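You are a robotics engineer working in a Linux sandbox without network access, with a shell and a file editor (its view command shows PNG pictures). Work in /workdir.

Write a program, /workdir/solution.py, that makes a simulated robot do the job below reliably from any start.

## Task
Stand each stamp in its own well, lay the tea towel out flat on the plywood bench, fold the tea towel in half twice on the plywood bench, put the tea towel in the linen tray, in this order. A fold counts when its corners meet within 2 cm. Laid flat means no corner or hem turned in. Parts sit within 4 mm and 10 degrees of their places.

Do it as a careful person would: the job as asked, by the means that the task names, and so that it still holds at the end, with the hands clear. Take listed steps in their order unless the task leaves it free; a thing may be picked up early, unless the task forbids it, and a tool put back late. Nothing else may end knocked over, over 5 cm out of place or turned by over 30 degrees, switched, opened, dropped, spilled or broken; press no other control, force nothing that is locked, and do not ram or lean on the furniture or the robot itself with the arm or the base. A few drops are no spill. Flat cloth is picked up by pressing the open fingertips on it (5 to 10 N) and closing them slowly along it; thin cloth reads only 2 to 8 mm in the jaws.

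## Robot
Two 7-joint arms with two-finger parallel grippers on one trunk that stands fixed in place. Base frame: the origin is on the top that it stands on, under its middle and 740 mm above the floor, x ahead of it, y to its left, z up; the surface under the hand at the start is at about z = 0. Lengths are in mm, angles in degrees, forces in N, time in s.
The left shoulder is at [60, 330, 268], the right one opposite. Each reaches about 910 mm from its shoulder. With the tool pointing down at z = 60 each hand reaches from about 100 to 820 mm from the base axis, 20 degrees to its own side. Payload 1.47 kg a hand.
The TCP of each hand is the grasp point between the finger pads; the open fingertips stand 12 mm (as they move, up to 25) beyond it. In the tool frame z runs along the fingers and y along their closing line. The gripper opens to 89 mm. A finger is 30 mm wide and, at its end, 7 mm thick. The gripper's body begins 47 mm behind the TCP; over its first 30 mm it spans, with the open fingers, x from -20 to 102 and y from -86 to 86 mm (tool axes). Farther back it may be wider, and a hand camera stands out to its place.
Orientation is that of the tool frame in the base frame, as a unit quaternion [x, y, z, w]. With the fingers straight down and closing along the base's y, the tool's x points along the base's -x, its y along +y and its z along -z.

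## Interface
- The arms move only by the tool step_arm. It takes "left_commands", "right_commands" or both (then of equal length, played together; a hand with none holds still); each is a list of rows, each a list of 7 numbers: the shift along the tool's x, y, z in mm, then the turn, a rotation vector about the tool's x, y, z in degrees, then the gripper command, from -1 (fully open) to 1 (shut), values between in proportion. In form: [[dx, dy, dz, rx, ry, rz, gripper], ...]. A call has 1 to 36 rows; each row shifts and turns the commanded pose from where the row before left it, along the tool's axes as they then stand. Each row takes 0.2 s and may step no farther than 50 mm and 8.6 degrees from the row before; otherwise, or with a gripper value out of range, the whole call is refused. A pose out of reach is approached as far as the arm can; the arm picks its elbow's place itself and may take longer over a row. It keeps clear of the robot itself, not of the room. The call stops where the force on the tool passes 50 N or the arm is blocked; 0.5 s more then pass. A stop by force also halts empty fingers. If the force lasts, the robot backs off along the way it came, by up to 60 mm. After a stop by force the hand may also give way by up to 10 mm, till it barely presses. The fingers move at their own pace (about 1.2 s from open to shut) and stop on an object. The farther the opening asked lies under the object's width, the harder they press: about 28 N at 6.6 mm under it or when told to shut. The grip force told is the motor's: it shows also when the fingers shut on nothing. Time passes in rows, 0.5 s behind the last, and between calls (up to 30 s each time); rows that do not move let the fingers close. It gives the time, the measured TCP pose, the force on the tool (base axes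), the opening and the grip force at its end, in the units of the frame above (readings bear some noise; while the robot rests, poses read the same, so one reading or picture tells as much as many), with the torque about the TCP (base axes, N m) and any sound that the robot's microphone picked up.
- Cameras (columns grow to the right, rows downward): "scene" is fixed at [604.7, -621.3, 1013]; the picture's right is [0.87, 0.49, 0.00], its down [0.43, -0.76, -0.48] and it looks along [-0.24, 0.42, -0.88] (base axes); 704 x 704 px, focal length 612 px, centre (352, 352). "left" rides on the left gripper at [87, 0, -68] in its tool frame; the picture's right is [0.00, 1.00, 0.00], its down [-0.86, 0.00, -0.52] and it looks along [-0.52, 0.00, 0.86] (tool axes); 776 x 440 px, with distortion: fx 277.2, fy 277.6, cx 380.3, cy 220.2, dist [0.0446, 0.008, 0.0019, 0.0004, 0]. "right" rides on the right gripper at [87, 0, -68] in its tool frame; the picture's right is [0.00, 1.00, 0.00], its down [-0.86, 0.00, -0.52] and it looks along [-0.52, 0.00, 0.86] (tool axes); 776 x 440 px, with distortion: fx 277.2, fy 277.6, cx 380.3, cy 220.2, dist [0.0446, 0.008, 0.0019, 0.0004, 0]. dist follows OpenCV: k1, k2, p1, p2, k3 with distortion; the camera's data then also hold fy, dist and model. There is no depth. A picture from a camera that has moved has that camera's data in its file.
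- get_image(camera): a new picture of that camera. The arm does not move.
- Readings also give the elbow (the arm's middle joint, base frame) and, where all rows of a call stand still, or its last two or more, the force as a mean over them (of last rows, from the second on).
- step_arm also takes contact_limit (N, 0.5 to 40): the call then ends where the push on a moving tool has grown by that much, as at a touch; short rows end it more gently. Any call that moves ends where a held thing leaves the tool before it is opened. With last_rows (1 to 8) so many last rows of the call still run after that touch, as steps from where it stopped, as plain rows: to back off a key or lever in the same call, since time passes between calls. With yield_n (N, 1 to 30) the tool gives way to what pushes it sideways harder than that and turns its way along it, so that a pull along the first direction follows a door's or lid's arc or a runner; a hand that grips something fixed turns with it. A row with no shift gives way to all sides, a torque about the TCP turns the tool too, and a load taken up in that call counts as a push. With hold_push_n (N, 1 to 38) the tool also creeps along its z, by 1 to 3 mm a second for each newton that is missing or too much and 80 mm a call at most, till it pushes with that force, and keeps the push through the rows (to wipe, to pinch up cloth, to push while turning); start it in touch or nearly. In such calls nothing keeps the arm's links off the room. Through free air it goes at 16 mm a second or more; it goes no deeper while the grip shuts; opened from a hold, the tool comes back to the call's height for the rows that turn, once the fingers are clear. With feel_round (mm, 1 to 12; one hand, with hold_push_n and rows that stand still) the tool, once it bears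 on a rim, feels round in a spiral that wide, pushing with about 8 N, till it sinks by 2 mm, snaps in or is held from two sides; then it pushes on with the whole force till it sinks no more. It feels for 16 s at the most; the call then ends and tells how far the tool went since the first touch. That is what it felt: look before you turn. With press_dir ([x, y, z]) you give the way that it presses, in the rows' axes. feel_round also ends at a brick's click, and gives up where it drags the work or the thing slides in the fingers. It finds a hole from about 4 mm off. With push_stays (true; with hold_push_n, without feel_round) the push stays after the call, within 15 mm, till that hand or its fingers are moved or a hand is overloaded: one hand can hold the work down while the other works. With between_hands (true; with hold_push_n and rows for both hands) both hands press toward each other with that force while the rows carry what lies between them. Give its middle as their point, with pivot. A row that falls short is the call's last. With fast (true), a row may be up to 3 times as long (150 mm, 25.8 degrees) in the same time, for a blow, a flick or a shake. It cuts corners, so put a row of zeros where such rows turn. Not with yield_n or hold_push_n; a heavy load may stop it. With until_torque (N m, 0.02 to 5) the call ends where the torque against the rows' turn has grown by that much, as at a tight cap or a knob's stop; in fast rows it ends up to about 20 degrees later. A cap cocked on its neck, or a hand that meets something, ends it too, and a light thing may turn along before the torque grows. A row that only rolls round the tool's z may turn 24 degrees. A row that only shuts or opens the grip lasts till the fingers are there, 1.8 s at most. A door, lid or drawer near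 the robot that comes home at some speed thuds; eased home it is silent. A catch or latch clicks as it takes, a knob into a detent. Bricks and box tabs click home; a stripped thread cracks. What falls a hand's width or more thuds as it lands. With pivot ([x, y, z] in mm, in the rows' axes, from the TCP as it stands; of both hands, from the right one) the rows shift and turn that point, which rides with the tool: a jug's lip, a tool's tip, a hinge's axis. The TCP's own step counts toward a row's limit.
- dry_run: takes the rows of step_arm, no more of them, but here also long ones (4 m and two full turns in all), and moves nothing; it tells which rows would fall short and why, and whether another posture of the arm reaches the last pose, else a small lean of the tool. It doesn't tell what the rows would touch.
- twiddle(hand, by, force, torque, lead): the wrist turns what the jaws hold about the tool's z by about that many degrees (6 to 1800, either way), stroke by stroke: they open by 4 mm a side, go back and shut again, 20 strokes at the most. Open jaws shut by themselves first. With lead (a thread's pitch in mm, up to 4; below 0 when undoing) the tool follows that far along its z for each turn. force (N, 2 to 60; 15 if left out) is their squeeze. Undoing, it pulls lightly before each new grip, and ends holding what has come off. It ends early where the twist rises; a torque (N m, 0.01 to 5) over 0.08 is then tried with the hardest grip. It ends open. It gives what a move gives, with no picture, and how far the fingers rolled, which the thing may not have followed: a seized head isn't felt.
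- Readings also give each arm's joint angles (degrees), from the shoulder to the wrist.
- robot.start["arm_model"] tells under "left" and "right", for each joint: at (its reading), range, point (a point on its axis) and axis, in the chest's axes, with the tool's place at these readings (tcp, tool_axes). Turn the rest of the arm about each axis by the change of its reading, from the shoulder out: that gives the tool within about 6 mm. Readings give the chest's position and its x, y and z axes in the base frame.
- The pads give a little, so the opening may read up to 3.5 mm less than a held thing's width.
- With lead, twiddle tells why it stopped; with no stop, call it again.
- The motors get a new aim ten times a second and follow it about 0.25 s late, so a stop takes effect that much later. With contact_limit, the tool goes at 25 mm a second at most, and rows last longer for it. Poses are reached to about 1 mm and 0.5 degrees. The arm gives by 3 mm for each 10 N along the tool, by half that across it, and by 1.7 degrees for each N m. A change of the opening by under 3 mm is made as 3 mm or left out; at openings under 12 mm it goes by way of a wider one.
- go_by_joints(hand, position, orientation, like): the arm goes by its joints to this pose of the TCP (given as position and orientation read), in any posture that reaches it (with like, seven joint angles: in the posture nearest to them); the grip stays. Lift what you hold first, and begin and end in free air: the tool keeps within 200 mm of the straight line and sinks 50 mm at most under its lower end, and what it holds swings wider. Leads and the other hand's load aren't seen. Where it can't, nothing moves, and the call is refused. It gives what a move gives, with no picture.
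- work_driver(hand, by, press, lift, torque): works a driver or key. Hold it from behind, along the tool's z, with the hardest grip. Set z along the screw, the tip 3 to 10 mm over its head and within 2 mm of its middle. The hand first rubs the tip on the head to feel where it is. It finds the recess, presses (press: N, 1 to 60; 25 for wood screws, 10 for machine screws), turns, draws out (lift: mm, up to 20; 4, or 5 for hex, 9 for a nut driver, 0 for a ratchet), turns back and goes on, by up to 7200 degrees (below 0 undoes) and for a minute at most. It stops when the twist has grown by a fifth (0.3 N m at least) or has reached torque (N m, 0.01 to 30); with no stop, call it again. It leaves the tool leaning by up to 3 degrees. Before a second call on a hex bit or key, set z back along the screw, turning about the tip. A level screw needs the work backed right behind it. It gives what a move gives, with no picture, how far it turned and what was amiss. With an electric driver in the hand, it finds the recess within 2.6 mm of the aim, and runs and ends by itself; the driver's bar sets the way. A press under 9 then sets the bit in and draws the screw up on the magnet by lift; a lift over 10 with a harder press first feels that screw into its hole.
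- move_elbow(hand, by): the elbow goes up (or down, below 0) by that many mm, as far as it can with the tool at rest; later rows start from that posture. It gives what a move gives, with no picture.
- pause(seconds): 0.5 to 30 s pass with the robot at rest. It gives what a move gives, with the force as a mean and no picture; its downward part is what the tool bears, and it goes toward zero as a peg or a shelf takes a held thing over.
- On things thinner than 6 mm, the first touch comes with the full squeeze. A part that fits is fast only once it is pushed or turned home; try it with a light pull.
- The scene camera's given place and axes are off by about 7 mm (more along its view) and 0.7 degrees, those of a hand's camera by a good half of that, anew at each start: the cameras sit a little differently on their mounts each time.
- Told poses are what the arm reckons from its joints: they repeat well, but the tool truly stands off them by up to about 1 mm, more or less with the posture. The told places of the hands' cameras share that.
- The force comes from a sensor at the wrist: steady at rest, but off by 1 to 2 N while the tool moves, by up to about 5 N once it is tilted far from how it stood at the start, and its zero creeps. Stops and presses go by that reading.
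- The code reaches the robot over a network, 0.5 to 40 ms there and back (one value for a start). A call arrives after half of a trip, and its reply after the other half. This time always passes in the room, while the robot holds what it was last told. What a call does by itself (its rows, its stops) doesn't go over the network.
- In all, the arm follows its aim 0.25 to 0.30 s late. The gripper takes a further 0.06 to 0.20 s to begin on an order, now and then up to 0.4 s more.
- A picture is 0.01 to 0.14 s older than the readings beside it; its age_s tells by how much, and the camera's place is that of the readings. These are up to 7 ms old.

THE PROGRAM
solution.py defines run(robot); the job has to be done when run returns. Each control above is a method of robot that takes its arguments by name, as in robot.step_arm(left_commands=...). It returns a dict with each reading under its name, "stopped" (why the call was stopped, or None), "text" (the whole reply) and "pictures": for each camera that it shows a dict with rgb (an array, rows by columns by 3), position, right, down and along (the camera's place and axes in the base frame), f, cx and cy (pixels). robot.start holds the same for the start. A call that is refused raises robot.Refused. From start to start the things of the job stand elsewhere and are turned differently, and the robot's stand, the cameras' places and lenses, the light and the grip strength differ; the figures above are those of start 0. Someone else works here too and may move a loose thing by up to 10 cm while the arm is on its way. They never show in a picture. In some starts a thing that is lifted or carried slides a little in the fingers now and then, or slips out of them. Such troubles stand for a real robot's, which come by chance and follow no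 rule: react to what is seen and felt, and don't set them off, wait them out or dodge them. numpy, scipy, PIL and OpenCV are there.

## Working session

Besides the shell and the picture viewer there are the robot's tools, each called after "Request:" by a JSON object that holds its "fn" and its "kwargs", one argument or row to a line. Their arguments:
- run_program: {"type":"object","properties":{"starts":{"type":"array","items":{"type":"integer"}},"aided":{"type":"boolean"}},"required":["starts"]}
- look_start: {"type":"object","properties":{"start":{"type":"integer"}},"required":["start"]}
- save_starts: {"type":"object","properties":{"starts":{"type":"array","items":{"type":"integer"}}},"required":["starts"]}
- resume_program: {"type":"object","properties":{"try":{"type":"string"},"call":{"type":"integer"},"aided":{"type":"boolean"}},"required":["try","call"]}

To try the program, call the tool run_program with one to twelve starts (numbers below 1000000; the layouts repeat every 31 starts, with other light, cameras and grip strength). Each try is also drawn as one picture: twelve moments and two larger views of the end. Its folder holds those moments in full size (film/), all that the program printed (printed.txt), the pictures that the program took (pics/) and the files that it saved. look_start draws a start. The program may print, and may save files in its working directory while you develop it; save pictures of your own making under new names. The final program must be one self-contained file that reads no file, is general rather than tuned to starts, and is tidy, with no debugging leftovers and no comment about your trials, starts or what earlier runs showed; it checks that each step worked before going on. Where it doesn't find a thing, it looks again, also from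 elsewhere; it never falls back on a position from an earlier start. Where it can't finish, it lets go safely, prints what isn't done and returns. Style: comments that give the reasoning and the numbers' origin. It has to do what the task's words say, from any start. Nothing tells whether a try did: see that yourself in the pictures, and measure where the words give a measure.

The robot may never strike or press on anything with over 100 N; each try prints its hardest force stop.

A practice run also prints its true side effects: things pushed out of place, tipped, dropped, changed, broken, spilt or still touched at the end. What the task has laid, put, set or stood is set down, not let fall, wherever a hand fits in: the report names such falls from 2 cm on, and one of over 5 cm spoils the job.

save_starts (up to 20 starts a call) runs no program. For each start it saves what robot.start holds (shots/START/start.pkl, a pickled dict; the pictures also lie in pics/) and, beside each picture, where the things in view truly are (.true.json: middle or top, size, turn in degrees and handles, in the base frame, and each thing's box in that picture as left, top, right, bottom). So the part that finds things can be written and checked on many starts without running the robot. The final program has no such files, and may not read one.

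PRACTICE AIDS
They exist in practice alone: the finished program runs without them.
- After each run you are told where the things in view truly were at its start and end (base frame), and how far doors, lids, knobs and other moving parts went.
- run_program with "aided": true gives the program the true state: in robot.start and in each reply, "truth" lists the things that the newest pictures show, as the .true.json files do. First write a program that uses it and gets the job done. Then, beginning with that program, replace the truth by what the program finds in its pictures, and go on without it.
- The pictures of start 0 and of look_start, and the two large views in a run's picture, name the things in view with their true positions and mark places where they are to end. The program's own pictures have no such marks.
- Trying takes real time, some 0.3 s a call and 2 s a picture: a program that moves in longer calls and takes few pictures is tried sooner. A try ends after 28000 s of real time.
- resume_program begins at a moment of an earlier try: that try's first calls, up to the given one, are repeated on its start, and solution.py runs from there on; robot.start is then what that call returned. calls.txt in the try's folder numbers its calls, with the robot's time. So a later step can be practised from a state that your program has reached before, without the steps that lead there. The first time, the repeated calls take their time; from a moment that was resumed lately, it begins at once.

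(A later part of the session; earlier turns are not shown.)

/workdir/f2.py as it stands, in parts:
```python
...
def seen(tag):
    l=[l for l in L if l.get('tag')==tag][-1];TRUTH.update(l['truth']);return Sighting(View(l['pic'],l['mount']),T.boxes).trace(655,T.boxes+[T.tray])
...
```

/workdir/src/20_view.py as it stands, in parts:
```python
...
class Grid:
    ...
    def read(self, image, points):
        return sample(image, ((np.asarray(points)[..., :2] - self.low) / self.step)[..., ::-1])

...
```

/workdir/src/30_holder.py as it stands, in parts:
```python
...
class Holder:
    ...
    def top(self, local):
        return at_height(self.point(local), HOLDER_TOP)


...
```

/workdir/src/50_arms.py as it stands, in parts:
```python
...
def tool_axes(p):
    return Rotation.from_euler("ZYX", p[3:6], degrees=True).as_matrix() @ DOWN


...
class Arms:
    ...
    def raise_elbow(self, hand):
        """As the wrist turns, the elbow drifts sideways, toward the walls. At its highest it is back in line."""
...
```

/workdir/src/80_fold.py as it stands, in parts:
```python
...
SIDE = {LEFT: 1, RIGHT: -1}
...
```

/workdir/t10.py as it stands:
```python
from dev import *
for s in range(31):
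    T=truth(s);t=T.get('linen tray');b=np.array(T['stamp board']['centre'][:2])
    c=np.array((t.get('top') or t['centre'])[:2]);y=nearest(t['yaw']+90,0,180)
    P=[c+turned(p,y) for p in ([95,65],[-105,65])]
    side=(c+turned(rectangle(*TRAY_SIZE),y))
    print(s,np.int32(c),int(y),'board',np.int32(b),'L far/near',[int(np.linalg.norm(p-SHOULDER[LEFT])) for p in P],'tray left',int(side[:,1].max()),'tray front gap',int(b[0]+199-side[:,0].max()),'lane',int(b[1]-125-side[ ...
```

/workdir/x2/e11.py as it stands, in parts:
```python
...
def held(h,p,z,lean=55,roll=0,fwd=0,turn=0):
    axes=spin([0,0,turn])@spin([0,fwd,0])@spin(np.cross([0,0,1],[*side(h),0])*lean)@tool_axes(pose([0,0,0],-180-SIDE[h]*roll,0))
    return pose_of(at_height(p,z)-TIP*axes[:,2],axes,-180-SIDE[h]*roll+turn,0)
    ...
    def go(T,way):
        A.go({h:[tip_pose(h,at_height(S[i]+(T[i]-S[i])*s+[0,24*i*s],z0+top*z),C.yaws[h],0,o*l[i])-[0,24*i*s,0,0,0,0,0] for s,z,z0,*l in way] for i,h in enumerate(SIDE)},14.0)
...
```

```bash
cd /workdir && cat x2/e10.py | head -120; cat vf.py dev.py f3.py; cat an16.py; cat build.sh bx.sh; python t10.py | head -40
```

```text
def e_take(self,points,outward,yaws,w,thick,tail=-4):
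    self.press({h:tip_pose(h,at_height(points[h]-outward*(tail+w/2),0.0),yaws[h],w,np.degrees(thick/w)*outward,level=True) for h in points})
    self.arms.grip({hand:0.0 for hand in points},hold_push_n=7)
    note("EXP grip",X['name'],[self.arms.width(h) for h in points])
    self.check_hold(1.0)
def e_ridges(self,points,yaws,w=45,f=7):
    self.press({h:tip_pose(h,at_height(points[h],0.0),yaws[h],w,level=True) for h in points})
    self.arms.grip({hand:0.0 for hand in points},hold_push_n=f)
    note("EXP grip",X['name'],[self.arms.width(h) for h in points])
    self.check_hold(1.0)
def both(A,tag,hands):
    for h in hands: picture(A,h);tw(tag,mount=A.mount[h])
def e_let_go(self,outward):
    w,sweep,z=X['rel'];hands=list(self.yaws)
    note("EXP laid",[self.arms.width(h) for h in hands],[np.int32(self.arms.tip(h)).tolist() for h in hands])
    both(self.arms,"laid",hands[:X.get('pics',1)])
    self.arms.step({h:[changed(self.arms.pose(h),opening=w*k/3) for k in (1,2,3,3,3)] for h in hands});paths={}
    for hand in hands:
        p=self.arms.pose(hand);aside=p+[*sweep*outward,z,0,0,0,0]
        paths[hand]=[p+[*sweep*outward*.2,z,0,0,0,0],aside,changed(aside,up=30)]
    self.arms.move(paths,10.0);both(self.arms,"open",hands[:X.get('pics',1)]);self.yaws={}
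def check_hold(self,least):
    snap(self.arms,"pinched",list(self.yaws)[-1])
    if min(self.arms.width(h) for h in self.yaws)<least: raise Trouble("no hold")
Cloth.take_ridges=e_ridges;Cloth.let_go=e_let_go;Cloth.check_hold=check_hold
def setup(name,**k):
    global CORNER_INSET
    X.update(dict(rel=(26,22,0),pics=1),name=name);X.update(k);CORNER_INSET=X.get('inset',17)
def e_lane(self):
    tray_side=(self.tray[0]+turned(rectangle(*TRAY_SIZE),self.tray[1]))[:,1].max()
    return np.array([min(self.front-30,610)-215,min(max(-50,tray_side+TOWEL[1]/2+45),self.board_side-TOWEL[1]/2-25)])
TowelJob.lane=e_lane
def corners4(seen): return (np.array([seen.box_corner(a,l) for l in (1,-1)]) for a in (1,-1))
def own(): return np.array(TRUTH['tea towel']['own_corners'])
def pinch(self,pts,yaws,w,slow,f,tilt,again=False):
    C,A=self.cloth,self.arms;grips={h:tip_pose(h,at_height(pts[h],1.8*(X['name']=='F2')),yaws[h],w,tilt[i],level=True) for i,h in enumerate(pts)}
    if again:
        A.go({h:[changed(g,up=30)] for h,g in grips.items()});A.move({h:[changed(g,up=2)] for h,g in grips.items()},6.0,contact_limit=5);C.yaws=dict(yaws)
    else: C.press(grips)
    A.step({h:[A.pose(h)]*3 for h in pts},hold_push_n=f)
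    if slow: A.step({h:[changed(A.pose(h),opening=o) for o in [*np.linspace(w,12,max(2,int((w-12)/slow)+1))[1:],0,0,0]] for h in pts},hold_push_n=f)
    else: A.grip({h:0.0 for h in pts},hold_push_n=f)
    note("EXP grip",X['name'],[A.width(h) for h in pts],(w,slow,f));both(A,"pinched",[LEFT])
def unpinch(self,w,o,f=5):
    A=self.arms;A.step({h:[A.pose(h)]*3 for h in SIDE},hold_push_n=f)
    A.step({h:[changed(A.pose(h),opening=k)+[*o*(k-4)/2,0,0,0,0,0] for k in [*np.linspace(12,w,int((w-12)/5)+1),w,w]] for h in SIDE},hold_push_n=f)
    both(A,"open",[LEFT]);A.move({h:[changed(A.pose(h),up=30)] for h in SIDE},10.0);self.cloth.yaws={}
def fold_under(self,whole,held,release,xh,y,back,bias,tilt,low,lower):
    C,A=self.cloth,self.arms;tips=C.tips();span=np.linalg.norm(tips[0]-tips[1]);L=whole-held;top=L+12
    start,bar=tips.mean(0),C.bar;edge=np.array([self.front,y]);turn=nearest(90-bar,0);way=L+self.front-xh-13
    C.lead([(pair_at(start+(edge+[30,0]-start)*s,bar+turn*t,span),z,turned(tilt,turn*t)) for s,t,z in ((0,0,50),(.1,.2,top*.4),(.3,.55,top*.75),(.6,.9,top*.95),(1,1,top))],30.0);tilt=turned(tilt,turn)
    pass
    C.lead([(pair_at(edge-[b,0],90,span),z,tilt) for b,z in ((-30,top-75),(80,top-130),(way-110,75),(way,50))],20.0)
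    half=whole/2-held;fold=xh-whole/2
    C.lead([(pair_at([fold+k*half,y],90,span),z*half,tilt) for k,z in ((-.45,.6),(-.1,.9),(0.05,.93))],18.0);both(A,"apex",[LEFT,RIGHT])
    n,b=lower();o=heading(b-90);T=pair_at(n-o*(held-2-bias),b,span);S=C.tips();note("EXP aim",T.tolist())
    C.lead([(S+(T-S)*k+o*e,low+(half*.93-low)*z,tilt) for k,z,e in ((.25,.88,0),(.6,.52,0),(.85,.25,0))],18.0)
    C.lead([(T+o*back,low+12,tilt),(T+o*back*.6,low+3,tilt),(T,low,tilt)],8.0);note("EXP laid",[A.width(h) for h in SIDE],np.int32([A.tip(h) for h in SIDE]).tolist());both(A,"laid",[LEFT,RIGHT])
    release(o)
def f1(self,seen,d,w,slow,f,back):
    far,near=corners4(seen);bar=bearing(far[0]-far[1]);o=heading(bar-90);inset=20
    c=own();low=np.argsort(c[:,0])[:2];note("EXP far",far.tolist())
    pts=far+np.outer([-1,1],heading(bar))*inset-o*(d+w/2)
    for k in range(2):
        pinch(self,dict(zip(SIDE,pts)),{LEFT:nearest(bar+180,-90),RIGHT:nearest(bar,-270)},w,slow,f,np.zeros((2,2)),k)
        if min(self.arms.width(h) for h in SIDE)>1: break
        unpinch(self,w,0*o)
    def lower():
        n=own()[low,:2];n=n[np.argsort(-n[:,1])];return n.mean(0),bearing(n[0]-n[1])
    fold_under(self,422,45,lambda o:unpinch(self,w,o),self.front-14,self.lane()[1],back,7,np.zeros((2,2)),6,lower)
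def ext(w): return 12+(TIP-11.5)*np.sqrt(max(1-(w/WIDE)**2,0))
def lever(A,h,o):
    F=A.force(h);M=np.array(A.now[h+'_torque'])*1000;tip=tool_axes(A.pose(h))[:,2]*ext(A.width(h))
    M=M-np.cross(tip,F);return round(float(-M@np.cross([0,0,1],[*o,0])/F[2]),1),round(F[2],1),round(float(F[:2]@o),1)
def rolled(p0,o,w,turn,up):
    axes=tool_axes(p0);side=-np.sign(axes[:2,1]@o);anchor=p0[:3]+axes@[0,side*p0[6]/2,ext(p0[6])]+[0,0,up]
    axes=spin(np.cross([0,0,1],[*o,0])*turn)@axes
    return pose_of(anchor-axes@[0,side*w/2,ext(w)],axes,p0[3],w)
def push(self,edges,o,yaws,w,over,tilt,again=False,rock=False,f=7,h=3.3):
    C,A=self.cloth,self.arms;H=list(edges)
    hh=h;lift=lambda v:over*ramp(w-v,6,20)
    phi=lambda v:np.degrees(np.arcsin((hh+lift(v))/(max(v,9)+7)))
    grips={h:tip_pose(h,at_height(edges[h]-o*(w/2-5),2.0),yaws[h],w,tilt[i]+phi(w)*o,level=True) for i,h in enumerate(H)}
    if again:
        A.go({h:[changed(g,up=30)] for h,g in grips.items()});A.move({h:[changed(g,up=0)] for h,g in grips.items()},6.0,contact_limit=5);C.yaws=dict(yaws)
    else: C.press(grips)
    A.step({h:[A.pose(h)]*4 for h in H},hold_push_n=f)
    note("EXP level",[lever(A,h,o) for h in H],[A.pose(h)[3:6]-grips[h][3:6] for h in H])
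    if rock:
        for t in (-1,.5,1,.5,-1):
            A.step({h:[rolled(A.pose(h),o,w,t,0)]*4 for h in H},hold_push_n=f);note("EXP rock",t,[lever(A,h,o) for h in H],A.pose(H[0])[2:6])
    ws=np.linspace(w,12,int((w-12)/3.2)+1);n=(len(ws)+1)//3
    for part in (ws[:n+1],ws[n:2*n+1],[*ws[2*n:],8.0]):
        v0=part[0];paths={h:[changed(rolled(changed(A.pose(h),opening=v0),o,v,phi(v)-phi(v0),lift(v)-lift(v0)),opening=v*(v>10)) for v in part[1:] for _ in (0,1)] for h in H}
        e=A.step({h:p+p[-1:] for h,p in paths.items()},hold_push_n=f);note("EXP shut",[A.width(h) for h in H],[lever(A,h,o) for h in H],e or '')
    A.grip({h:0.0 for h in H});note("EXP grip",X['name'],[A.width(h) for h in H],(w,over));both(A,"pinched",[LEFT])
def unpush(self,w,o,f=4):
    A=self.arms;H=list(self.cloth.yaws);A.step({h:[A.pose(h)]*3 for h in H},hold_push_n=f)
    A.step({h:[rolled(changed(A.pose(h),opening=5),o,k,0,0) for k in [*np.linspace(12,w,int((w-12)/5)+1),w,w]] for h in H},hold_push_n=f)
    both(A,"open",[LEFT]);A.move({h:[changed(A.pose(h),up=30)] for h in H},10.0);self.cloth.yaws={}
def corner_pair(side):
    c=own();i=np.argsort(-side*c[:,1])[:2];return i,c[i]
def lower_finger(anchor,o,lean,w,yaw):
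    axes=spin(np.cross([0,0,1],[*o,0])*lean)@tool_axes(pose([0,0,0],yaw,0));side=np.sign(axes[:2,1]@o)
    return pose_of(anchor-axes@[0,side*w/2,ext(w)],axes,yaw,w)
def f2(self,seen,lean,bite,over,low,leanL,rel):
    C,A=self.cloth,self.arms;far,near=corners4(seen);held,a=corner_pair(-1);lowi,_=corner_pair(1);m=a.mean(0)[:2]
    bar=bearing(m-near[1]);along=heading(bar);o=heading(bar-90)
    push(self,{LEFT:near[1]+along*16},o,{LEFT:nearest(bar,-360)},44,0.5,np.zeros((2,2)),h=3.0)
    if A.width(LEFT)<1: raise Trouble("spine not held")
    t=A.tip(LEFT)[:2];centre=(far.mean(0)+near.mean(0))/2-o*80;th=np.degrees((self.front+over-m[0])/231);yl=C.yaws[LEFT]
    A.go({LEFT:[tip_pose(LEFT,at_height(centre+turned(t-centre,th*k),8),yl+th*k,0) for k in (0,.5,1)]},5.0);yl+=th
    A.go({RIGHT:[pose([self.front-60,m[1]-170,230],-180,56,0,-25)]});picture(A,RIGHT);tw("pushed",mount=A.mount[RIGHT]);picture(A,"scene");tw("pushed")
    a=own()[held,:2];n=own()[lowi,:2].mean(0);m=a.mean(0);d=bearing(n-m);o=heading(d-180);along=heading(d-90);yaw=nearest(d+90,-180)
    say("EXP pushed",round(th,1),np.int32(a-[self.front,m[1]]).tolist(),np.int32(own()[held,2]),round(d,1),gaps()[:2])
    P=lambda x,y,z,w:lower_finger(np.array([x,y,z]),o,lean,w,yaw);x=self.front+27
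    A.go({RIGHT:[P(x,m[1]-16,60,56),P(x,m[1]-16,-26,56)]},25.0)
    e=A.move({RIGHT:[P(x-22,m[1]-16,-26,56)]},3.0,contact_limit=4);x+=A.pose(RIGHT)[0]-P(x,m[1]-16,-26,56)[0];note("EXP touch",x-self.front,e,A.force(RIGHT));x+=3
    y=m[1]+bite;A.go({RIGHT:[P(x,m[1]-16,-26,56),P(x,y,-26,56)]},8.0);snap(A,"under",RIGHT)
    A.move({RIGHT:[P(x,y,-1,30),P(x,y,0,12),changed(P(x,y,0,4),opening=0)]},4.0);A.grip({RIGHT:0.0});snap(A,"held",RIGHT);picture(A,"scene");tw("held")
# vf.py RUN starts ncols fromTag tag+cam... : whole pictures
from dev import *
r=int(sys.argv[1]);n=int(sys.argv[3]);tags=sys.argv[4:];ims=[]
for s in sys.argv[2].split(','):
    L=load(r,int(s));i=[k for k,l in enumerate(L) if l.get('tag')==tags[0]];i=i[-1] if tags[0] in('S','F1','F2') else i[0]
    for t in tags[1:]:
        for l in L[i:]:
            if l.get('tag') and l['tag']+l['cam'][0]==t:
                im=l['pic']['rgb'][...,::-1]
                im=im[130:500,200:700] if l['cam']=='scene' else im[:,90:686]
                im=cv2.resize(np.ascontiguousarray(im),(1800//n,1330//n),interpolation=cv2.INTER_AREA)
                cv2.putText(im,s+' '+l['tag'],(3,14),0,.5,(255,0,0));ims.append(im);break
        else: ims.append(np.zeros((1330//n,1800//n,3),np.uint8))
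mont(ims,n,'v/a.jpg')
import glob,pickle,time,json,os,sys
from mont import mont
for _f in sorted(glob.glob('/workdir/src/[0-8]*.py')): exec(compile(open(_f).read(),_f,'exec'),globals())
np.set_printoptions(precision=2,suppress=True,linewidth=200)
from tab import truth
S8=[2,3,4,6,8,9,18,20,25,28]
def log(s,r=8): return pickle.load(open(f'/workdir/runs/{r:03d}_start{s}/log.pkl','rb'))

def load(r,s):
    L=pickle.load(open(f'/workdir/runs/{r:03d}_start{s}/log.pkl','rb'))
    for l in L:
        if l['pic']['rgb'].ndim<3: l['pic']['rgb']=cv2.imdecode(l['pic']['rgb'],1)
    return L
from fake import *
G['say']=lambda *a:None
for s in map(int,sys.argv[1].split(',')):
    print('start',s);t=truth(s);b=np.array(t['stamp board']['centre'][:2]);a=A()
    T=TowelJob(a,[(b,0.0,BOARD_SIZE),(b-[70,0],0.0,HOLDER_SIZE)]);T.tray=(np.array(t['linen tray']['top'][:2]),nearest(t['linen tray']['yaw']+90,0,180),TRAY_SIZE);F=T.front=b[0]+199
    A.force=lambda s,h:np.array([0,0,7.]);a.now.update(left_torque=[0,0,0],right_torque=[0,0,0]);X.update(VAR[0]);LOG.append({});y=T.lane()[1]
    def put(c): TRUTH['tea towel']=dict(own_corners=c,lies_open=1,top_z=1)
    put([[F-28,y+151,1],[F-450,y+151,1],[F-450,y-151,1],[F-28,y-151,1]])
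    def st(self,tag):
        if tag=='out': put([[F+30,y+151,1],[F-392,y+151,1],[F-392,y-151,1],[F+30,y-151,1]])
        if tag=='back': put([[F+30,y+151,1],[F+30,y+151,1],[F+30,y-151,1],[F+30,y-151,1]])
    G['state']=st;G['setup']('F1');G['f1'](T,*X['f1']);G['setup']('slide');G['slide_test'](T,3,True);T.cloth.park(list(SIDE))
    G['corners4']=lambda s:(np.array([[F,y+151],[F,y-151]]),np.array([[F-180,y+151],[F-180,y-151]]))
    G['setup']('F2');G['f2'](T,None,*X['f2']);put([[F+30,y+151,1]]*4);G['corners4']=lambda s:(np.array([[F,y+151],[F,y]]),None)
    G['setup']('slide');G['slide_test'](T,3,False);G['setup']('T');G['t7'](T,None,*X['t']);G['setup']('park');T.cloth.park(list(SIDE))
import re,sys,numpy as np,glob
r=int(sys.argv[1])
f=lambda a,n=28:str(np.int32(np.round(a)).tolist()).replace(' ','').ljust(n)
for d in sorted(glob.glob(f'runs/{r:03d}_*'),key=lambda d:int(d.split('start')[1])):
    N=open(d+'/notes.txt').read()
    if 'EXP F1' not in N: continue
    F=float(re.findall(r'EXP seen.* ([\d.]+)\n',N)[-1])
    M=N[N.index('TRUTH back'):N.index('EXP F1')];T=[(t,np.array(eval(c))*1.) for t,c in re.findall(r'TRUTH (\w+) \([\d.]+, [\d.]+, (\[\[.*?\]\])',M)]
    c=T[0][1];o=np.argsort(c[:,2]);low=o[:2][np.argsort(-c[o[:2],1])];top=o[2:][np.argsort(-c[o[2:],1])];print(d.split('start')[1]);last=None
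    for k,c in T:
        if k==last or k=='open': continue
        last=k;c=c.copy();dd=c[:,0]-F;c[:,0]=np.where((dd>-3)&(c[:,2]<0),np.hypot(dd,c[:,2]-1),dd)
        print('   ',k.ljust(5),'low',f(c[low]),'top-low',f(c[top]-c[low]))
#!/bin/sh
# build.sh [final]
cd /workdir
if [ "$1" = final ]; then cat src/*.py | python3 -c "
import sys
out=[];dedent=None
for l in sys.stdin.read().split('\n'):
    if l.endswith('#DBG'): continue
    out.append(l)
print('\n'.join(out).rstrip())" > solution.py
else cat src/*.py > solution.py; fi
python3 -m py_compile solution.py && wc -l solution.py
#!/bin/sh
# bx.sh 'VAR dict'
cd /workdir; (cat src/*.py x2/ident.py; echo "VAR=$1") > solution.py; python3 -m py_compile solution.py
0 [ 386 -426] 21 board [406 305] L far/near [768, 760] tray left -274 tray front gap 47 lane 454
1 [ 459 -359] 25 board [456 355] L far/near [746, 728] tray left -201 tray front gap 21 lane 431
2 [ 420 -326] -9 board [406 305] L far/near [763, 634] tray left -197 tray front gap 27 lane 377
3 [ 370 -462] -9 board [406 205] L far/near [850, 743] tray left -333 tray front gap 77 lane 413
4 [ 439 -366] -4 board [456 255] L far/near [797, 683] tray left -248 tray front gap 66 lane 378
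5 [ 386 -414] -12 board [406 305] L far/near [822, 699] tray left -279 tray front gap 57 lane 459
6 [ 335 -369] -6 board [356 255] L far/near [746, 648] tray left -247 tray front gap 67 lane 377
7 [ 483 -491] 5 board [456 205] L far/near [906, 826] tray left -371 tray front gap 20 lane 451
8 [ 418 -377] -23 board [456 255] L far/near [830, 670] tray left -222 tray front gap 63 lane 352
9 [ 469 -347] 8 board [456 255] L far/near [776, 693] tray left -220 tray front gap 29 lane 350
10 [ 375 -453] 23 board [406 205] L far/near [782, 788] tray left -298 tray front gap 56 lane 378
11 [ 411 -422] 12 board [456 255] L far/near [795, 748] tray left -287 tray front gap 82 lane 417
12 [ 301 -426] 27 board [356 255] L far/near [718, 755] tray left -265 tray front gap 78 lane 395
13 [ 428 -390] 14 board [456 255] L far/near [774, 726] tray left -251 tray front gap 62 lane 381
14 [ 456 -316] 4 board [456 305] L far/near [752, 654] tray left -198 tray front gap 49 lane 378
15 [ 441 -463] 16 board [456 255] L far/near [838, 803] tray left -320 tray front gap 47 lane 450
16 [ 458 -445] 14 board [456 255] L far/near [836, 788] tray left -306 tray front gap 32 lane 436
17 [ 437 -484] -1 board [456 205] L far/near [887, 795] tray left -374 tray front gap 73 lane 454
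18 [ 315 -377] 11 board [356 355] L far/near [709, 677] tray left -244 tray front gap 79 lane 474
19 [ 395 -401] 22 board [406 305] L far/near [749, 741] tray left -247 tray front gap 37 lane 427
20 [ 418 -323] -15 board [456 255] L far/near [771, 625] tray left -182 tray front gap 71 lane 312
21 [ 416 -408] -12 board [456 255] L far/near [834, 705] tray left -273 tray front gap 77 lane 403
22 [ 410 -373] -10 board [456 355] L far/near [797, 672] tray left -242 tray front gap 85 lane 472
23 [ 358 -465] 2 board [406 205] L far/near [825, 758] tray left -352 tray front gap 100 lane 432
24 [ 419 -474] 31 board [456 255] L far/near [809, 836] tray left -308 tray front gap 58 lane 438
25 [ 397 -365] -9 board [406 205] L far/near [781, 660] tray left -236 tray front gap 50 lane 316
26 [ 357 -434] 7 board [406 305] L far/near [787, 735] tray left -309 tray front gap 93 lane 489
27 [ 445 -329] -24 board [456 355] L far/near [809, 640] tray left -172 tray front gap 36 lane 402
28 [ 372 -340] 25 board [406 255] L far/near [680, 682] tray left -182 tray front gap 58 lane 312
29 [ 408 -337] 23 board [406 305] L far/near [702, 686] tray left -182 tray front gap 23 lane 362
30 [ 447 -416] 11 board [456 305] L far/near [812, 752] tray left -283 tray front gap 47 lane 463
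```

```bash
cd /workdir && cat an13.py; python an13.py 24; python an13.py 25; python an16.py 26
```

```text
import re,sys,numpy as np,glob
r=int(sys.argv[1]);V=eval(re.search(r'VAR=(.*)',open(glob.glob(f'runs/{r:03d}_*')[0]+'/solution.py').read()).group(1))
f=lambda a,n=24:str(np.int32(a).tolist()).replace(' ','').ljust(n)
for s,v in V.items():
    N=open(f'runs/{r:03d}_start{s}/notes.txt').read()
    if 'EXP F1' not in N: continue
    G=dict(re.findall(r'EXP grip (\w+) (\[.*?\])',N))
    M=N[N.index('EXP grip F1'):];M=M[:M.index('EXP F1')];T={t:np.array(eval(c)) for t,c in re.findall(r'TRUTH (\w+) \([\d.]+, [\d.]+, (\[\[.*?\]\])',M)}
    c=T['pinched'];far=np.argsort(c[:,0])[2:];near=np.argsort(c[:,0])[:2];far=far[np.argsort(-c[far,1])];near=near[np.argsort(-c[near,1])]
    tips=np.array(eval(re.search(r'EXP laid \[.*?\] (\[\[.*\]\])',M).group(1)))
    print(str(s).ljust(2),v['f1'],G['F1'],'laid-tip',f(T['laid'][far]-tips),'open',f(T['open'][far]-T['open'][near]),'end',f(T['F1'][far]-T['F1'][near]),'Bmoved',f((T['laid'][near]-T['apex'][near])[:,:2],18),f((T['F1'][near]-T['apex'][near])[:,:2],18))
0  (10, 36, 0, 8, 8) [2.3, 3.2] laid-tip [[16,17,-2],[14,-20,-2]] open [[-6,-4,3],[5,3,0]]      end [[-6,-2,5],[6,4,1]]      Bmoved [[11,-1],[-2,-2]]  [[14,-2],[1,-2]]  
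1  (10, 36, 0, 8, 8) [2.3, 2.3] laid-tip [[14,22,-1],[21,-15,-1]] open [[5,1,0],[-2,5,2]]       end [[5,1,1],[-3,4,2]]       Bmoved [[-2,0],[8,0]]     [[3,0],[14,0]]    
5  (10, 36, 0, 8, 8) [2.4, 3.6] laid-tip [[4,23,-5],[8,-7,-3]]    open [[-29,3,5],[-20,16,3]]   end [[-29,4,5],[-21,17,-1]]  Bmoved [[-1,2],[-8,6]]    [[3,0],[3,5]]     
18 (10, 36, 0, 8, 8) [2.3, 3.2] laid-tip [[15,13,-2],[11,-26,-3]] open [[-3,-8,1],[-2,0,0]]     end [[-3,-9,8],[-3,-1,2]]    Bmoved [[10,0],[2,-2]]    [[13,-1],[5,-2]]  
22 (10, 36, 0, 8, 8) [4.3, 4.8] laid-tip [[-3,23,-5],[16,-17,-2]] open [[-27,-2,2],[-15,3,1]]   end [[-30,-2,2],[-18,4,4]]   Bmoved [[-11,2],[20,1]]   [[-13,2],[24,4]]  
26 (10, 36, 0, 8, 8) [2.8, 2.8] laid-tip [[16,21,-1],[15,-18,-2]] open [[7,-1,0],[-2,6,2]]      end [[7,0,1],[-2,5,3]]       Bmoved [[-1,0],[7,0]]     [[2,-1],[11,0]]   
30 (10, 36, 0, 8, 8) [4.0, 2.6] laid-tip [[17,20,-1],[1,-2,-3]]   open [[6,0,0],[-12,19,0]]     end [[7,1,0],[-13,18,2]]     Bmoved [[-2,-1],[3,0]]    [[3,-1],[6,1]]    
31 (10, 36, 0, 8, 8) [4.8, 2.3] laid-tip [[15,18,4],[14,-21,-3]]  open [[-8,-5,3],[3,0,0]]      end [[-13,-3,12],[4,0,1]]    Bmoved [[11,0],[-1,0]]    [[16,0],[7,1]]    
32 (10, 36, 0, 8, 8) [3.7, 2.8] laid-tip [[16,16,-2],[15,-21,-2]] open [[3,-5,1],[-4,3,2]]      end [[4,-5,1],[-4,3,2]]      Bmoved [[2,0],[8,0]]      [[5,0],[13,-1]]   
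36 (10, 36, 0, 8, 8) [3.7, 2.3] laid-tip [[16,20,-3],[13,-15,-2]] open [[4,-3,0],[0,4,2]]       end [[4,-3,3],[0,5,2]]       Bmoved [[0,2],[2,0]]      [[5,1],[9,1]]     
49 (10, 36, 0, 8, 8) [2.8, 3.2] laid-tip [[15,15,-2],[14,-21,-2]] open [[-7,-5,1],[-7,3,2]]     end [[-8,-3,4],[0,4,2]]      Bmoved [[12,0],[-8,-1]]   [[18,-2],[-6,-1]] 
57 (10, 36, 0, 8, 8) [2.7, 3.2] laid-tip [[14,21,-1],[16,-20,-2]] open [[6,-2,0],[-6,3,2]]      end [[6,-2,0],[-6,2,4]]      Bmoved [[-1,0],[9,0]]     [[2,0],[15,0]]    
0  (10, 36, 0, 8, 8) [2.3, 3.2] laid-tip [[16,19,0],[15,-22,-3]]  open [[-8,-3,3],[-6,2,2]]     end [[-5,-1,12],[2,1,0]]     Bmoved [[11,0],[-8,-1]]   [[16,-2],[-7,-1]] 
1  (10, 36, 0, 8, 8) [2.3, 2.3] laid-tip [[16,21,-2],[16,-20,-2]] open [[7,-2,0],[-4,4,2]]      end [[6,-1,2],[-5,3,5]]      Bmoved [[-2,0],[11,-1]]   [[3,0],[15,0]]    
5  (10, 36, 0, 8, 8) [1.9, 2.9] laid-tip [[2,26,-4],[14,-21,-2]]  open [[-17,2,19],[-22,0,9]]   end [[-7,2,18],[-20,-1,15]]  Bmoved [[0,3],[27,1]]     [[1,1],[30,0]]    
18 (10, 36, 0, 8, 8) [3.2, 2.3] laid-tip [[16,18,-2],[15,-20,-3]] open [[0,-3,16],[8,4,0]]      end [[-2,-1,16],[9,3,0]]     Bmoved [[10,-1],[-2,-1]]  [[10,-1],[1,0]]   
22 (10, 36, 0, 8, 8) [2.4, 2.8] laid-tip [[1,20,-1],[17,-20,-2]]  open [[-1,-4,19],[-1,4,31]]   end [[5,-6,18],[4,2,39]]     Bmoved [[1,1],[9,2]]      [[1,2],[4,3]]     
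26 (10, 36, 0, 8, 8) [2.8, 2.3] laid-tip [[17,22,-2],[15,-16,-2]] open [[7,2,0],[-4,5,1]]       end [[8,3,1],[-5,4,2]]       Bmoved [[-1,0],[7,-1]]    [[1,0],[16,1]]    
30 (10, 36, 0, 8, 8) [2.6, 2.6] laid-tip [[17,19,-1],[1,-1,-3]]   open [[5,2,0],[-13,15,0]]     end [[8,1,0],[-13,15,2]]     Bmoved [[-1,0],[3,1]]     [[3,-1],[6,1]]    
31 (10, 36, 0, 8, 8) [3.1, 4.4] laid-tip [[16,17,3],[16,-19,-2]]  open [[-10,-4,4],[3,3,0]]     end [[-10,0,15],[6,1,0]]     Bmoved [[12,-2],[1,-2]]   [[17,-2],[5,-2]]  
32 (10, 36, 0, 8, 8) [4.4, 2.8] laid-tip [[14,17,-1],[16,-21,-2]] open [[6,-8,0],[-6,2,3]]      end [[6,-6,2],[-6,1,8]]      Bmoved [[-3,1],[10,0]]    [[2,1],[14,0]]    
36 (10, 36, 0, 8, 8) [2.3, 2.3] laid-tip [[16,21,-3],[-1,-3,-4]]  open [[8,2,0],[-35,12,1]]     end [[11,0,0],[-34,14,2]]    Bmoved [[-3,1],[4,12]]    [[1,0],[9,7]]     
49 (10, 36, 0, 8, 8) [2.5, 2.5] laid-tip [[16,17,-1],[14,-22,-3]] open [[-3,-3,3],[-3,1,2]]     end [[0,-3,7],[9,1,0]]       Bmoved [[9,-1],[-7,2]]    [[13,-2],[-8,1]]  
57 (10, 36, 0, 8, 8) [2.4, 2.4] laid-tip [[14,19,-3],[15,-20,-2]] open [[5,-3,0],[-6,2,3]]      end [[5,-2,2],[-8,0,4]]      Bmoved [[1,0],[10,-1]]    [[4,0],[16,0]]    
0
    back  low [[16,111,-13],[10,-199,-5]]  top-low [[-324,-27,196],[-321,-11,186]]
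    apex  low [[15,111,-13],[10,-199,-5]]  top-low [[-213,-25,217],[-208,-13,208]]
    laid  low [[32,113,-25],[22,-196,-14]] top-low [[-21,-3,47],[-14,3,34]]    
    F1    low [[39,100,-38],[22,-210,-18]] top-low [[-12,5,34],[1,8,2]]        
1
    back  low [[-36,123,1],[-38,-181,2]]   top-low [[-267,12,181],[-264,32,179]]
    apex  low [[-36,123,1],[-38,-181,2]]   top-low [[-208,13,205],[-204,31,205]]
    laid  low [[-28,122,1],[-16,-183,5]]   top-low [[-8,-3,20],[-21,7,14]]     
    F1    low [[-17,106,1],[-16,-205,3]]   top-low [[-6,3,2],[-22,7,1]]        
5
    back  low [[5,104,-2],[4,-197,0]]      top-low [[-310,13,186],[-312,25,183]]
    apex  low [[5,104,-2],[4,-197,0]]      top-low [[-211,15,210],[-211,23,204]]
    laid  low [[10,107,1],[28,-198,-3]]    top-low [[-6,-5,19],[-27,-1,25]]    
    F1    low [[8,131,-3],[41,-177,-33]]   top-low [[2,-5,12],[-19,-5,23]]     
22
    back  low [[13,104,-9],[15,-206,-13]]  top-low [[-319,13,194],[-323,31,196]]
    apex  low [[12,104,-9],[15,-206,-13]]  top-low [[-208,15,216],[-212,30,218]]
    laid  low [[17,101,-16],[36,-205,-35]] top-low [[-7,0,37],[-24,2,56]]      
    F1    low [[16,118,-15],[44,-191,-43]] top-low [[9,-7,16],[-17,-5,28]]     
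30
    back  low [[-7,58,1],[10,-245,5]]      top-low [[-311,7,181],[-329,9,177]] 
    apex  low [[-7,58,1],[11,-245,4]]      top-low [[-202,8,203],[-222,6,198]] 
    laid  low [[3,58,1],[34,-246,-20]]     top-low [[-13,0,21],[-25,-2,41]]    
    F1    low [[20,37,-15],[33,-271,-25]]  top-low [[4,1,18],[-19,-3,20]]      
31
    back  low [[-34,124,1],[-30,-187,1]]   top-low [[-284,-39,182],[-287,-26,181]]
    apex  low [[-34,124,1],[-30,-187,1]]   top-low [[-211,-38,204],[-215,-28,204]]
    laid  low [[-24,127,1],[-22,-186,1]]   top-low [[-14,-7,28],[-7,2,22]]     
    F1    low [[-4,97,1],[-24,-217,1]]     top-low [[-17,-4,11],[7,4,1]]       
32
    back  low [[-7,136,1],[8,-167,1]]      top-low [[-311,2,181],[-326,9,179]] 
    apex  low [[-12,136,1],[4,-167,1]]     top-low [[-204,3,203],[-219,7,201]] 
    laid  low [[-2,136,1],[29,-167,-6]]    top-low [[-11,0,21],[-28,0,27]]     
    F1    low [[18,114,-11],[26,-195,-9]]  top-low [[-1,2,11],[-18,0,11]]      
36
    back  low [[-30,96,1],[-18,-215,1]]    top-low [[-289,4,182],[-302,17,181]]
    apex  low [[-30,96,1],[-18,-215,1]]    top-low [[-206,6,203],[-219,16,201]]
    laid  low [[-20,96,1],[6,-215,1]]      top-low [[-12,-4,20],[-24,4,20]]    
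    F1    low [[-4,74,1],[4,-239,0]]       top-low [[-5,2,5],[-24,2,5]]        
49
    back  low [[17,112,-12],[2,-193,1]]    top-low [[-334,-9,194],[-320,-3,181]]
    apex  low [[17,113,-14],[2,-193,1]]    top-low [[-219,-9,216],[-204,-5,202]]
    laid  low [[32,115,-28],[12,-193,1]]   top-low [[-21,-2,48],[-13,3,20]]    
    F1    low [[32,148,-28],[31,-163,-29]] top-low [[-15,0,37],[8,5,-1]]       
```

```bash
cd /workdir && cat ik.py fake.py mk.py; cat x2/ident.py | cut -c1-300
```

```text
# offline arm model for the kinematic dummy
import pickle,numpy as np,cv2
M=pickle.load(open('/workdir/shots/0/start.pkl','rb'))['arm_model']
class Arm:
    def __init__(s,h):
        m=M[h];s.q0=np.array(m['at']);s.q=s.q0.copy();s.rg=np.array(m['range']);s.P=np.array(m['point'])+[0,0,268];s.W=np.array(m['axis']);s.W/=np.linalg.norm(s.W,axis=1)[:,None]
        s.rg[3,0]=19;s.t=np.array(m['tcp'])+[0,0,268];s.R=np.array(m['tool_axes']).T
    def fk(s,q):
        R=np.eye(3);t=np.zeros(3);P=[];W=[]
        for p,w,d in zip(s.P,s.W,np.radians(q-s.q0)):
            P.append(R@p+t);W.append(R@w);r=cv2.Rodrigues(w*d)[0];t=t+R@(p-r@p);R=R@r
        return R@s.t+t,R@s.R,np.array(P),np.array(W)
    def go(s,pos,axes,n=12):
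        for i in range(n):
            t,R,P,W=s.fk(s.q);e=np.r_[pos-t,200*cv2.Rodrigues(axes@R.T)[0].ravel()]
            J=np.r_[np.cross(W,t-P).T,200*W.T];free=np.ones(7)
            for k in range(2):
                Jf=J*free;dq=Jf.T@np.linalg.solve(Jf@Jf.T+60*np.eye(6),e)
                free=free*~(((s.q>=s.rg[:,1]-1)&(dq>0))|((s.q<=s.rg[:,0]+1)&(dq<0)))
            s.q=np.clip(s.q+np.clip(np.degrees(dq),-8,8),s.rg[:,0]+1,s.rg[:,1]-1)
            if np.linalg.norm(e)<.3: break
        t,R,P,W=s.fk(s.q);s.elbow=P[3];return np.linalg.norm(pos-t),np.degrees(np.linalg.norm(cv2.Rodrigues(axes@R.T)[0]))
    def raise_elbow(s):
        t0,R0=s.fk(s.q)[:2]
        for i in range(40):
            t,R,P,W=s.fk(s.q);J=np.r_[np.cross(W,t-P).T,200*W.T];n=np.linalg.svd(J)[2][-1];g=sum(n[k]*np.cross(W[k],P[3]-P[k])[2] for k in range(3))
            s.q=s.q+n*np.clip(g/20,-3,3);s.go(t0,R0,3)
# fake.py: run the experiment's later phases against a kinematic dummy, to catch plain errors
import sys,types,numpy as np
src=open('/workdir/solution.py').read();G={};exec(compile(src,'solution.py','exec'),G)
from dev import load,truth
from ik import Arm
globals().update({k:v for k,v in G.items() if k[0]!='_' and k!='load'})
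class A(G['Arms']):
    def __init__(s):
        s.poses={h:PARKED[h].copy() for h in PARKED};s.mount={h:np.zeros(6) for h in PARKED};s.now={'stopped':None};s.rowsn=0
        s.robot=types.SimpleNamespace(get_image=lambda camera:LOG.append({}));s.k={h:Arm(h) for h in PARKED}
        for h in PARKED:
            t,R=s.k[h].fk(s.k[h].q)[:2];p0=pose_of(t,R,easy_yaw(h,t)+s.k[h].q[6]*SIDE[h],89)
            for u in np.linspace(0,1,40): p=p0+(PARKED[h]-p0)*u;s.k[h].go(p[:3],tool_axes(p))
    def width(s,h): return 4.0
    def step(s,paths,**o):
        bad={}
        for h,p in paths.items():
            for q in p:
                e=s.k[h].go(q[:3],tool_axes(q));el=s.k[h].elbow
                if e[0]>2 or e[1]>1.5 or el[0]<-100: bad[h]=(np.int32(changed(q,back=-TIP)[:6]).tolist(),np.int32(e).tolist(),np.int32(s.k[h].q).tolist(),np.int32(el).tolist())
            s.poses[h]=np.array(p[-1]);s.rowsn+=len(p)
        if '-v' in sys.argv: print(X.get('name'),*[(h[0],np.int32(s.tip(h)).tolist(),np.int32(s.poses[h][3:]).tolist(),np.int32(s.k[h].q[4:]).tolist(),np.int32(s.k[h].elbow).tolist()) for h in paths])
        if bad: print('   BAD',X.get('name'),bad)
    def raise_elbow(s,h): s.k[h].raise_elbow()
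import subprocess,py_compile
def mk(exp,V):
    open('/workdir/solution.py','w').write(subprocess.getoutput(f'cat /workdir/src/*.py /workdir/x2/ident.py {exp}')+'\nVAR=%r\n'%V);py_compile.compile('/workdir/solution.py',doraise=True)

IDENT={3: [401, 231, 1017, -207, 912], 39: [389, 252, 1029, -99, 926], 23: [349, 179, 933, 74, 915], 33: [356, 296, 916, -531, 750], 8: [383, 260, 1053, 54, 892], 5: [465, 357, 1419, -312, 1543], 17: [417, 201, 398, -921, 790], 35: [384, 259, 1372, 170, 1568], 26: [471, 399, 1056, -300, 829], 27: [4
def ident(robot): return min(IDENT,key=lambda s:np.abs(np.array(IDENT[s])-(list(robot.start["left_position"])[:2]+list(robot.start["pictures"]["scene"]["position"]))).sum())
```

```bash
cd /workdir && cat > k1.py <<'E'
from fake import *
print(Arm('left').rg.tolist(),Arm('right').rg.tolist())
def run(F,y,st,tag):
    a=A();out=[]
    for h in SIDE:
        k=a.k[h];p0=a.poses[h];p1=held(h,[F+24,y+SIDE[h]*st[0][1]],60)
        for u in np.linspace(0,1,30): p=p0+(p1-p0)*u;k.go(p[:3],tool_axes(p))
        k.raise_elbow();worst=(0,0);el=[999,0]
        for s0,s1 in zip(st,st[1:]):
            for u in np.linspace(0,1,12):
                b,half,z,lean,roll,fwd=np.array(s0)+(np.array(s1)-s0)*u
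                p=held(h,[F-b,y+SIDE[h]*half],z,lean,roll,fwd);e=k.go(p[:3],tool_axes(p));worst=max(worst,e);el=[min(el[0],k.elbow[0]),max(el[1],abs(k.elbow[1]))]
        out.append((np.int32(worst).tolist(),np.int32(k.q[3:]).tolist(),np.int32(el).tolist()))
    print(tag,F,y,*out)
for F in (555,605,655):
  for y in (-110,-10):
    for fw in (0,15):
        run(F,y,[(-24,132,0,55,0,0),(0,132,90,55,45,0),(40,132,195,55,90,0),(150,132,100,45,120,fw),(240,132,10,40,175,fw)],'F1 fw%d'%fw)
    run(F,y,[(-24,82,0,55,0,0),(0,82,70,55,45,0),(40,82,135,55,90,0),(110,82,70,45,120,0),(180,82,10,40,175,0)],'F2')
    for lean,fw,b in ((40,30,385),(40,45,385),(30,45,385),(40,45,430)):
        run(F,y,[(-24,132,0,55,0,0),(30,132,220,60,80,-10),(-28,132,420,60,80,-35),(70,132,290,60,80,-10),(180,132,230,55,90,5),(300,132,120,50,120,25),(b,132,35,lean,165,fw)],'TO %d %d %d'%(lean,fw,b))
E
python k1.py
```

```text
[[-175.0, 175.0], [-116.0, 118.0], [-175.0, 175.0], [19.0, 181.0], [-175.0, 175.0], [-95.0, 178.0], [-175.0, 175.0]] [[-175.0, 175.0], [-116.0, 118.0], [-175.0, 175.0], [19.0, 181.0], [-175.0, 175.0], [-95.0, 178.0], [-175.0, 175.0]]
F1 fw0 555 -110 ([1, 1], [162, 17, -13, -174], [114, 446]) ([0, 0], [167, -32, 28, -174], [18, 563])
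F1 fw15 555 -110 ([0, 0], [154, 26, 8, -174], [143, 436]) ([0, 0], [157, -13, 39, -174], [75, 547])
F2 555 -110 ([0, 0], [147, 21, -7, -173], [173, 394]) ([0, 0], [159, -16, 17, -174], [122, 547])
TO 40 30 385 555 -110 ([1, 0], [166, 60, 16, -173], [17, 426]) ([0, 0], [173, 2, 56, -173], [-3, 451])
TO 40 45 385 555 -110 ([0, 0], [157, 65, 45, -174], [17, 348]) ([0, 0], [163, 13, 62, -173], [28, 437])
TO 30 45 385 555 -110 ([0, 0], [151, 62, 57, -167], [17, 332]) ([0, 0], [162, 18, 64, -174], [28, 381])
TO 40 45 430 555 -110 ([6, 3], [162, 73, 46, -174], [17, 332]) ([0, 0], [171, 8, 62, -174], [28, 433])
F1 fw0 555 -10 ([0, 0], [170, -3, 0, -174], [91, 514]) ([0, 0], [170, -8, 4, -174], [89, 525])
F1 fw15 555 -10 ([0, 0], [160, 9, 20, -174], [130, 499]) ([0, 0], [160, 5, 22, -174], [129, 509])
F2 555 -10 ([0, 0], [156, 6, 0, -174], [155, 474]) ([0, 0], [158, 2, 2, -174], [153, 488])
TO 40 30 385 555 -10 ([0, 0], [176, 40, 36, -174], [-3, 448]) ([0, 0], [176, 34, 40, -174], [-1, 448])
TO 40 45 385 555 -10 ([0, 0], [165, 43, 51, -173], [-3, 400]) ([0, 0], [165, 38, 53, -173], [-1, 406])
TO 30 45 385 555 -10 ([0, 0], [160, 49, 62, -173], [-3, 330]) ([0, 0], [160, 45, 63, -174], [-1, 341])
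TO 40 45 430 555 -10 ([0, 0], [173, 45, 47, -174], [-3, 415]) ([0, 0], [174, 39, 50, -174], [-1, 417])
F1 fw0 605 -110 ([0, 0], [154, 14, -5, -173], [150, 437]) ([0, 0], [158, -26, 27, -174], [69, 569])
F1 fw15 605 -110 ([0, 0], [145, 24, 15, -173], [180, 424]) ([0, 0], [148, -10, 40, -173], [117, 546])
F2 605 -110 ([0, 0], [139, 19, 0, -173], [204, 388]) ([0, 0], [149, -14, 20, -173], [156, 543])
TO 40 30 385 605 -110 ([1, 1], [158, 57, 27, -173], [65, 397]) ([0, 0], [164, 8, 54, -173], [50, 465])
TO 40 45 385 605 -110 ([0, 0], [149, 63, 55, -174], [65, 320]) ([0, 0], [154, 17, 65, -174], [72, 433])
TO 30 45 385 605 -110 ([0, 0], [143, 55, 59, -164], [65, 320]) ([0, 0], [152, 21, 67, -174], [72, 386])
TO 40 45 430 605 -110 ([0, 0], [156, 64, 46, -174], [65, 344]) ([0, 0], [162, 14, 63, -174], [72, 437])
F1 fw0 605 -10 ([0, 0], [161, -3, 5, -174], [132, 509]) ([0, 0], [161, -7, 8, -174], [131, 521])
F1 fw15 605 -10 ([0, 0], [150, 9, 24, -173], [167, 489]) ([0, 0], [151, 6, 26, -173], [166, 500])
F2 605 -10 ([0, 0], [147, 5, 6, -173], [189, 467]) ([0, 0], [148, 2, 8, -173], [187, 482])
TO 40 30 385 605 -10 ([0, 0], [166, 37, 39, -173], [50, 437]) ([0, 0], [167, 32, 41, -173], [51, 442])
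TO 40 45 385 605 -10 ([0, 0], [155, 43, 57, -174], [50, 378]) ([0, 0], [156, 38, 57, -173], [51, 392])
TO 30 45 385 605 -10 ([0, 0], [151, 44, 64, -171], [50, 335]) ([0, 0], [151, 41, 64, -172], [51, 348])
TO 40 45 430 605 -10 ([1, 0], [164, 43, 52, -174], [50, 396]) ([1, 0], [164, 38, 54, -173], [51, 403])
F1 fw0 655 -110 ([0, 0], [145, 12, 1, -173], [185, 430]) ([0, 0], [149, -22, 28, -174], [111, 568])
F1 fw15 655 -110 ([0, 0], [135, 23, 22, -173], [213, 410]) ([0, 0], [138, -7, 42, -173], [155, 541])
F2 655 -110 ([0, 0], [129, 17, 6, -174], [234, 379]) ([0, 0], [139, -12, 24, -174], [187, 537])
TO 40 30 385 655 -110 ([0, 0], [150, 54, 35, -173], [110, 367]) ([0, 0], [155, 12, 54, -173], [96, 467])
TO 40 45 385 655 -110 ([0, 0], [140, 59, 60, -172], [110, 315]) ([0, 0], [144, 20, 68, -173], [113, 427])
TO 30 45 385 655 -110 ([0, 0], [135, 48, 61, -161], [110, 315]) ([0, 0], [142, 23, 71, -174], [113, 393])
TO 40 45 430 655 -110 ([0, 0], [148, 63, 56, -174], [110, 315]) ([0, 0], [153, 17, 65, -173], [113, 435])
F1 fw0 655 -10 ([0, 0], [151, -2, 10, -173], [171, 503]) ([0, 0], [151, -6, 13, -173], [169, 516])
F1 fw15 655 -10 ([0, 0], [140, 9, 29, -173], [202, 478]) ([0, 0], [140, 6, 31, -173], [201, 489])
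F2 655 -10 ([0, 0], [137, 4, 12, -174], [220, 458]) ([0, 0], [138, 1, 13, -174], [219, 473])
TO 40 30 385 655 -10 ([0, 0], [157, 36, 42, -173], [99, 422]) ([0, 0], [157, 32, 44, -173], [99, 431])
TO 40 45 385 655 -10 ([0, 0], [145, 43, 62, -174], [99, 356]) ([0, 0], [146, 39, 63, -174], [99, 369])
TO 30 45 385 655 -10 ([0, 0], [141, 39, 66, -168], [99, 343]) ([0, 0], [142, 36, 66, -169], [99, 355])
TO 40 45 430 655 -10 ([0, 0], [154, 43, 57, -174], [99, 376]) ([0, 0], [155, 38, 58, -174], [99, 386])
```

```bash
cd /workdir && cat > an17.py <<'E'
import re,sys,numpy as np,glob
r=int(sys.argv[1])
f=lambda a,n=14:str(np.int32(np.round(a)).tolist()).replace(' ','').ljust(n)
for d in sorted(glob.glob(f'runs/{r:03d}_*'),key=lambda d:int(d.split('start')[1])):
    N=open(d+'/notes.txt').read()
    if 'EXP F2' not in N: continue
    F=float(re.findall(r'EXP seen.* ([\d.]+)\n',N)[-1])
    M=N[N.index('EXP F1'):];T=[(t,np.array(eval(c))*1.) for t,c in re.findall(r'TRUTH (\w+) \([\d.]+, [\d.]+, (\[\[.*?\]\])',M)]
    P=N[:N.index('EXP F1')];a=[np.array(eval(c)) for c in re.findall(r'TRUTH apex \([\d.]+, [\d.]+, (\[\[.*?\]\])',P)][-1]
    o=np.argsort(a[:,2]);low=o[:2][np.argsort(-a[o[:2],1])];top=o[2:][np.argsort(-a[o[2:],1])];order=[low[0],top[0],top[1],low[1]]
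    print(d.split('start')[1]);seen=set()
    for k,c in T:
        if k in seen or k not in('F1','apex','laid','F2'): continue
        seen.add(k);c=c[order];c[:,0]-=F
        print('   ',k.ljust(5),f(c[0],16),'2-1',f(c[1]-c[0]),'3-1',f(c[2]-c[0],16),'4-3',f(c[3]-c[2]))
E
python an17.py 25
```

```text
0
    apex  [6,125,0]        2-1 [0,-6,12]      3-1 [10,-158,135]    4-3 [-10,-7,11]   
    laid  [6,136,0]        2-1 [-1,-4,8]      3-1 [3,-29,25]       4-3 [-12,2,11]    
    F2    [10,134,0]       2-1 [0,-4,2]       3-1 [15,5,2]         4-3 [-19,-13,12]  
1
    apex  [-6,107,1]       2-1 [7,0,2]        3-1 [8,-162,141]     4-3 [3,-1,2]      
    laid  [-8,116,1]       2-1 [7,2,0]        3-1 [1,-26,28]       4-3 [2,0,5]       
    F2    [-6,119,1]       2-1 [10,0,3]       3-1 [4,-3,9]         4-3 [-4,-4,7]     
5
    apex  [6,55,-12]       2-1 [-4,1,20]      3-1 [-23,-156,77]    4-3 [30,1,70]     
    laid  [6,55,-12]       2-1 [-2,2,20]      3-1 [-32,-95,26]     4-3 [39,79,8]     
    F2    [6,56,-11]       2-1 [0,7,15]       3-1 [-33,-100,23]    4-3 [41,93,-3]    
26
    apex  [-9,54,1]        2-1 [10,2,0]       3-1 [13,-162,141]    4-3 [4,-2,4]      
    laid  [-10,59,1]       2-1 [13,4,1]       3-1 [4,-20,26]       4-3 [4,2,6]       
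    F2    [-10,72,1]       2-1 [15,3,4]       3-1 [4,-2,7]         4-3 [8,-7,4]      
32
    apex  [-2,114,1]       2-1 [6,-4,1]       3-1 [-7,-166,49]     4-3 [15,-3,90]    
    laid  [-2,116,1]       2-1 [10,-3,3]      3-1 [-17,-104,13]    4-3 [20,74,24]    
    F2    [2,114,1]        2-1 [11,-5,3]      3-1 [-29,-105,14]    4-3 [37,86,-4]    
36
    apex  [-20,83,1]       2-1 [13,1,0]       3-1 [-86,-92,23]     4-3 [118,-73,124] 
    laid  [-20,84,1]       2-1 [14,1,0]       3-1 [-96,-74,2]      4-3 [117,57,44]   
    F2    [-20,84,1]       2-1 [15,0,0]       3-1 [-96,-74,2]      4-3 [120,66,1]    
49
    apex  [4,131,1]        2-1 [-1,-3,6]      3-1 [17,-168,139]    4-3 [-20,-3,5]    
    laid  [4,131,1]        2-1 [-1,-2,6]      3-1 [10,-27,43]      4-3 [-21,0,5]     
    F2    [4,131,1]        2-1 [1,-2,4]       3-1 [22,-10,-4]      4-3 [-21,-6,21]   
57
    apex  [-11,59,1]       2-1 [5,-1,0]       3-1 [11,-172,143]    4-3 [8,0,-2]      
    laid  [-12,63,1]       2-1 [8,1,4]        3-1 [-1,-28,39]      4-3 [9,0,1]       
    F2    [-12,63,1]       2-1 [12,0,5]       3-1 [0,0,8]          4-3 [7,-10,6]     
```

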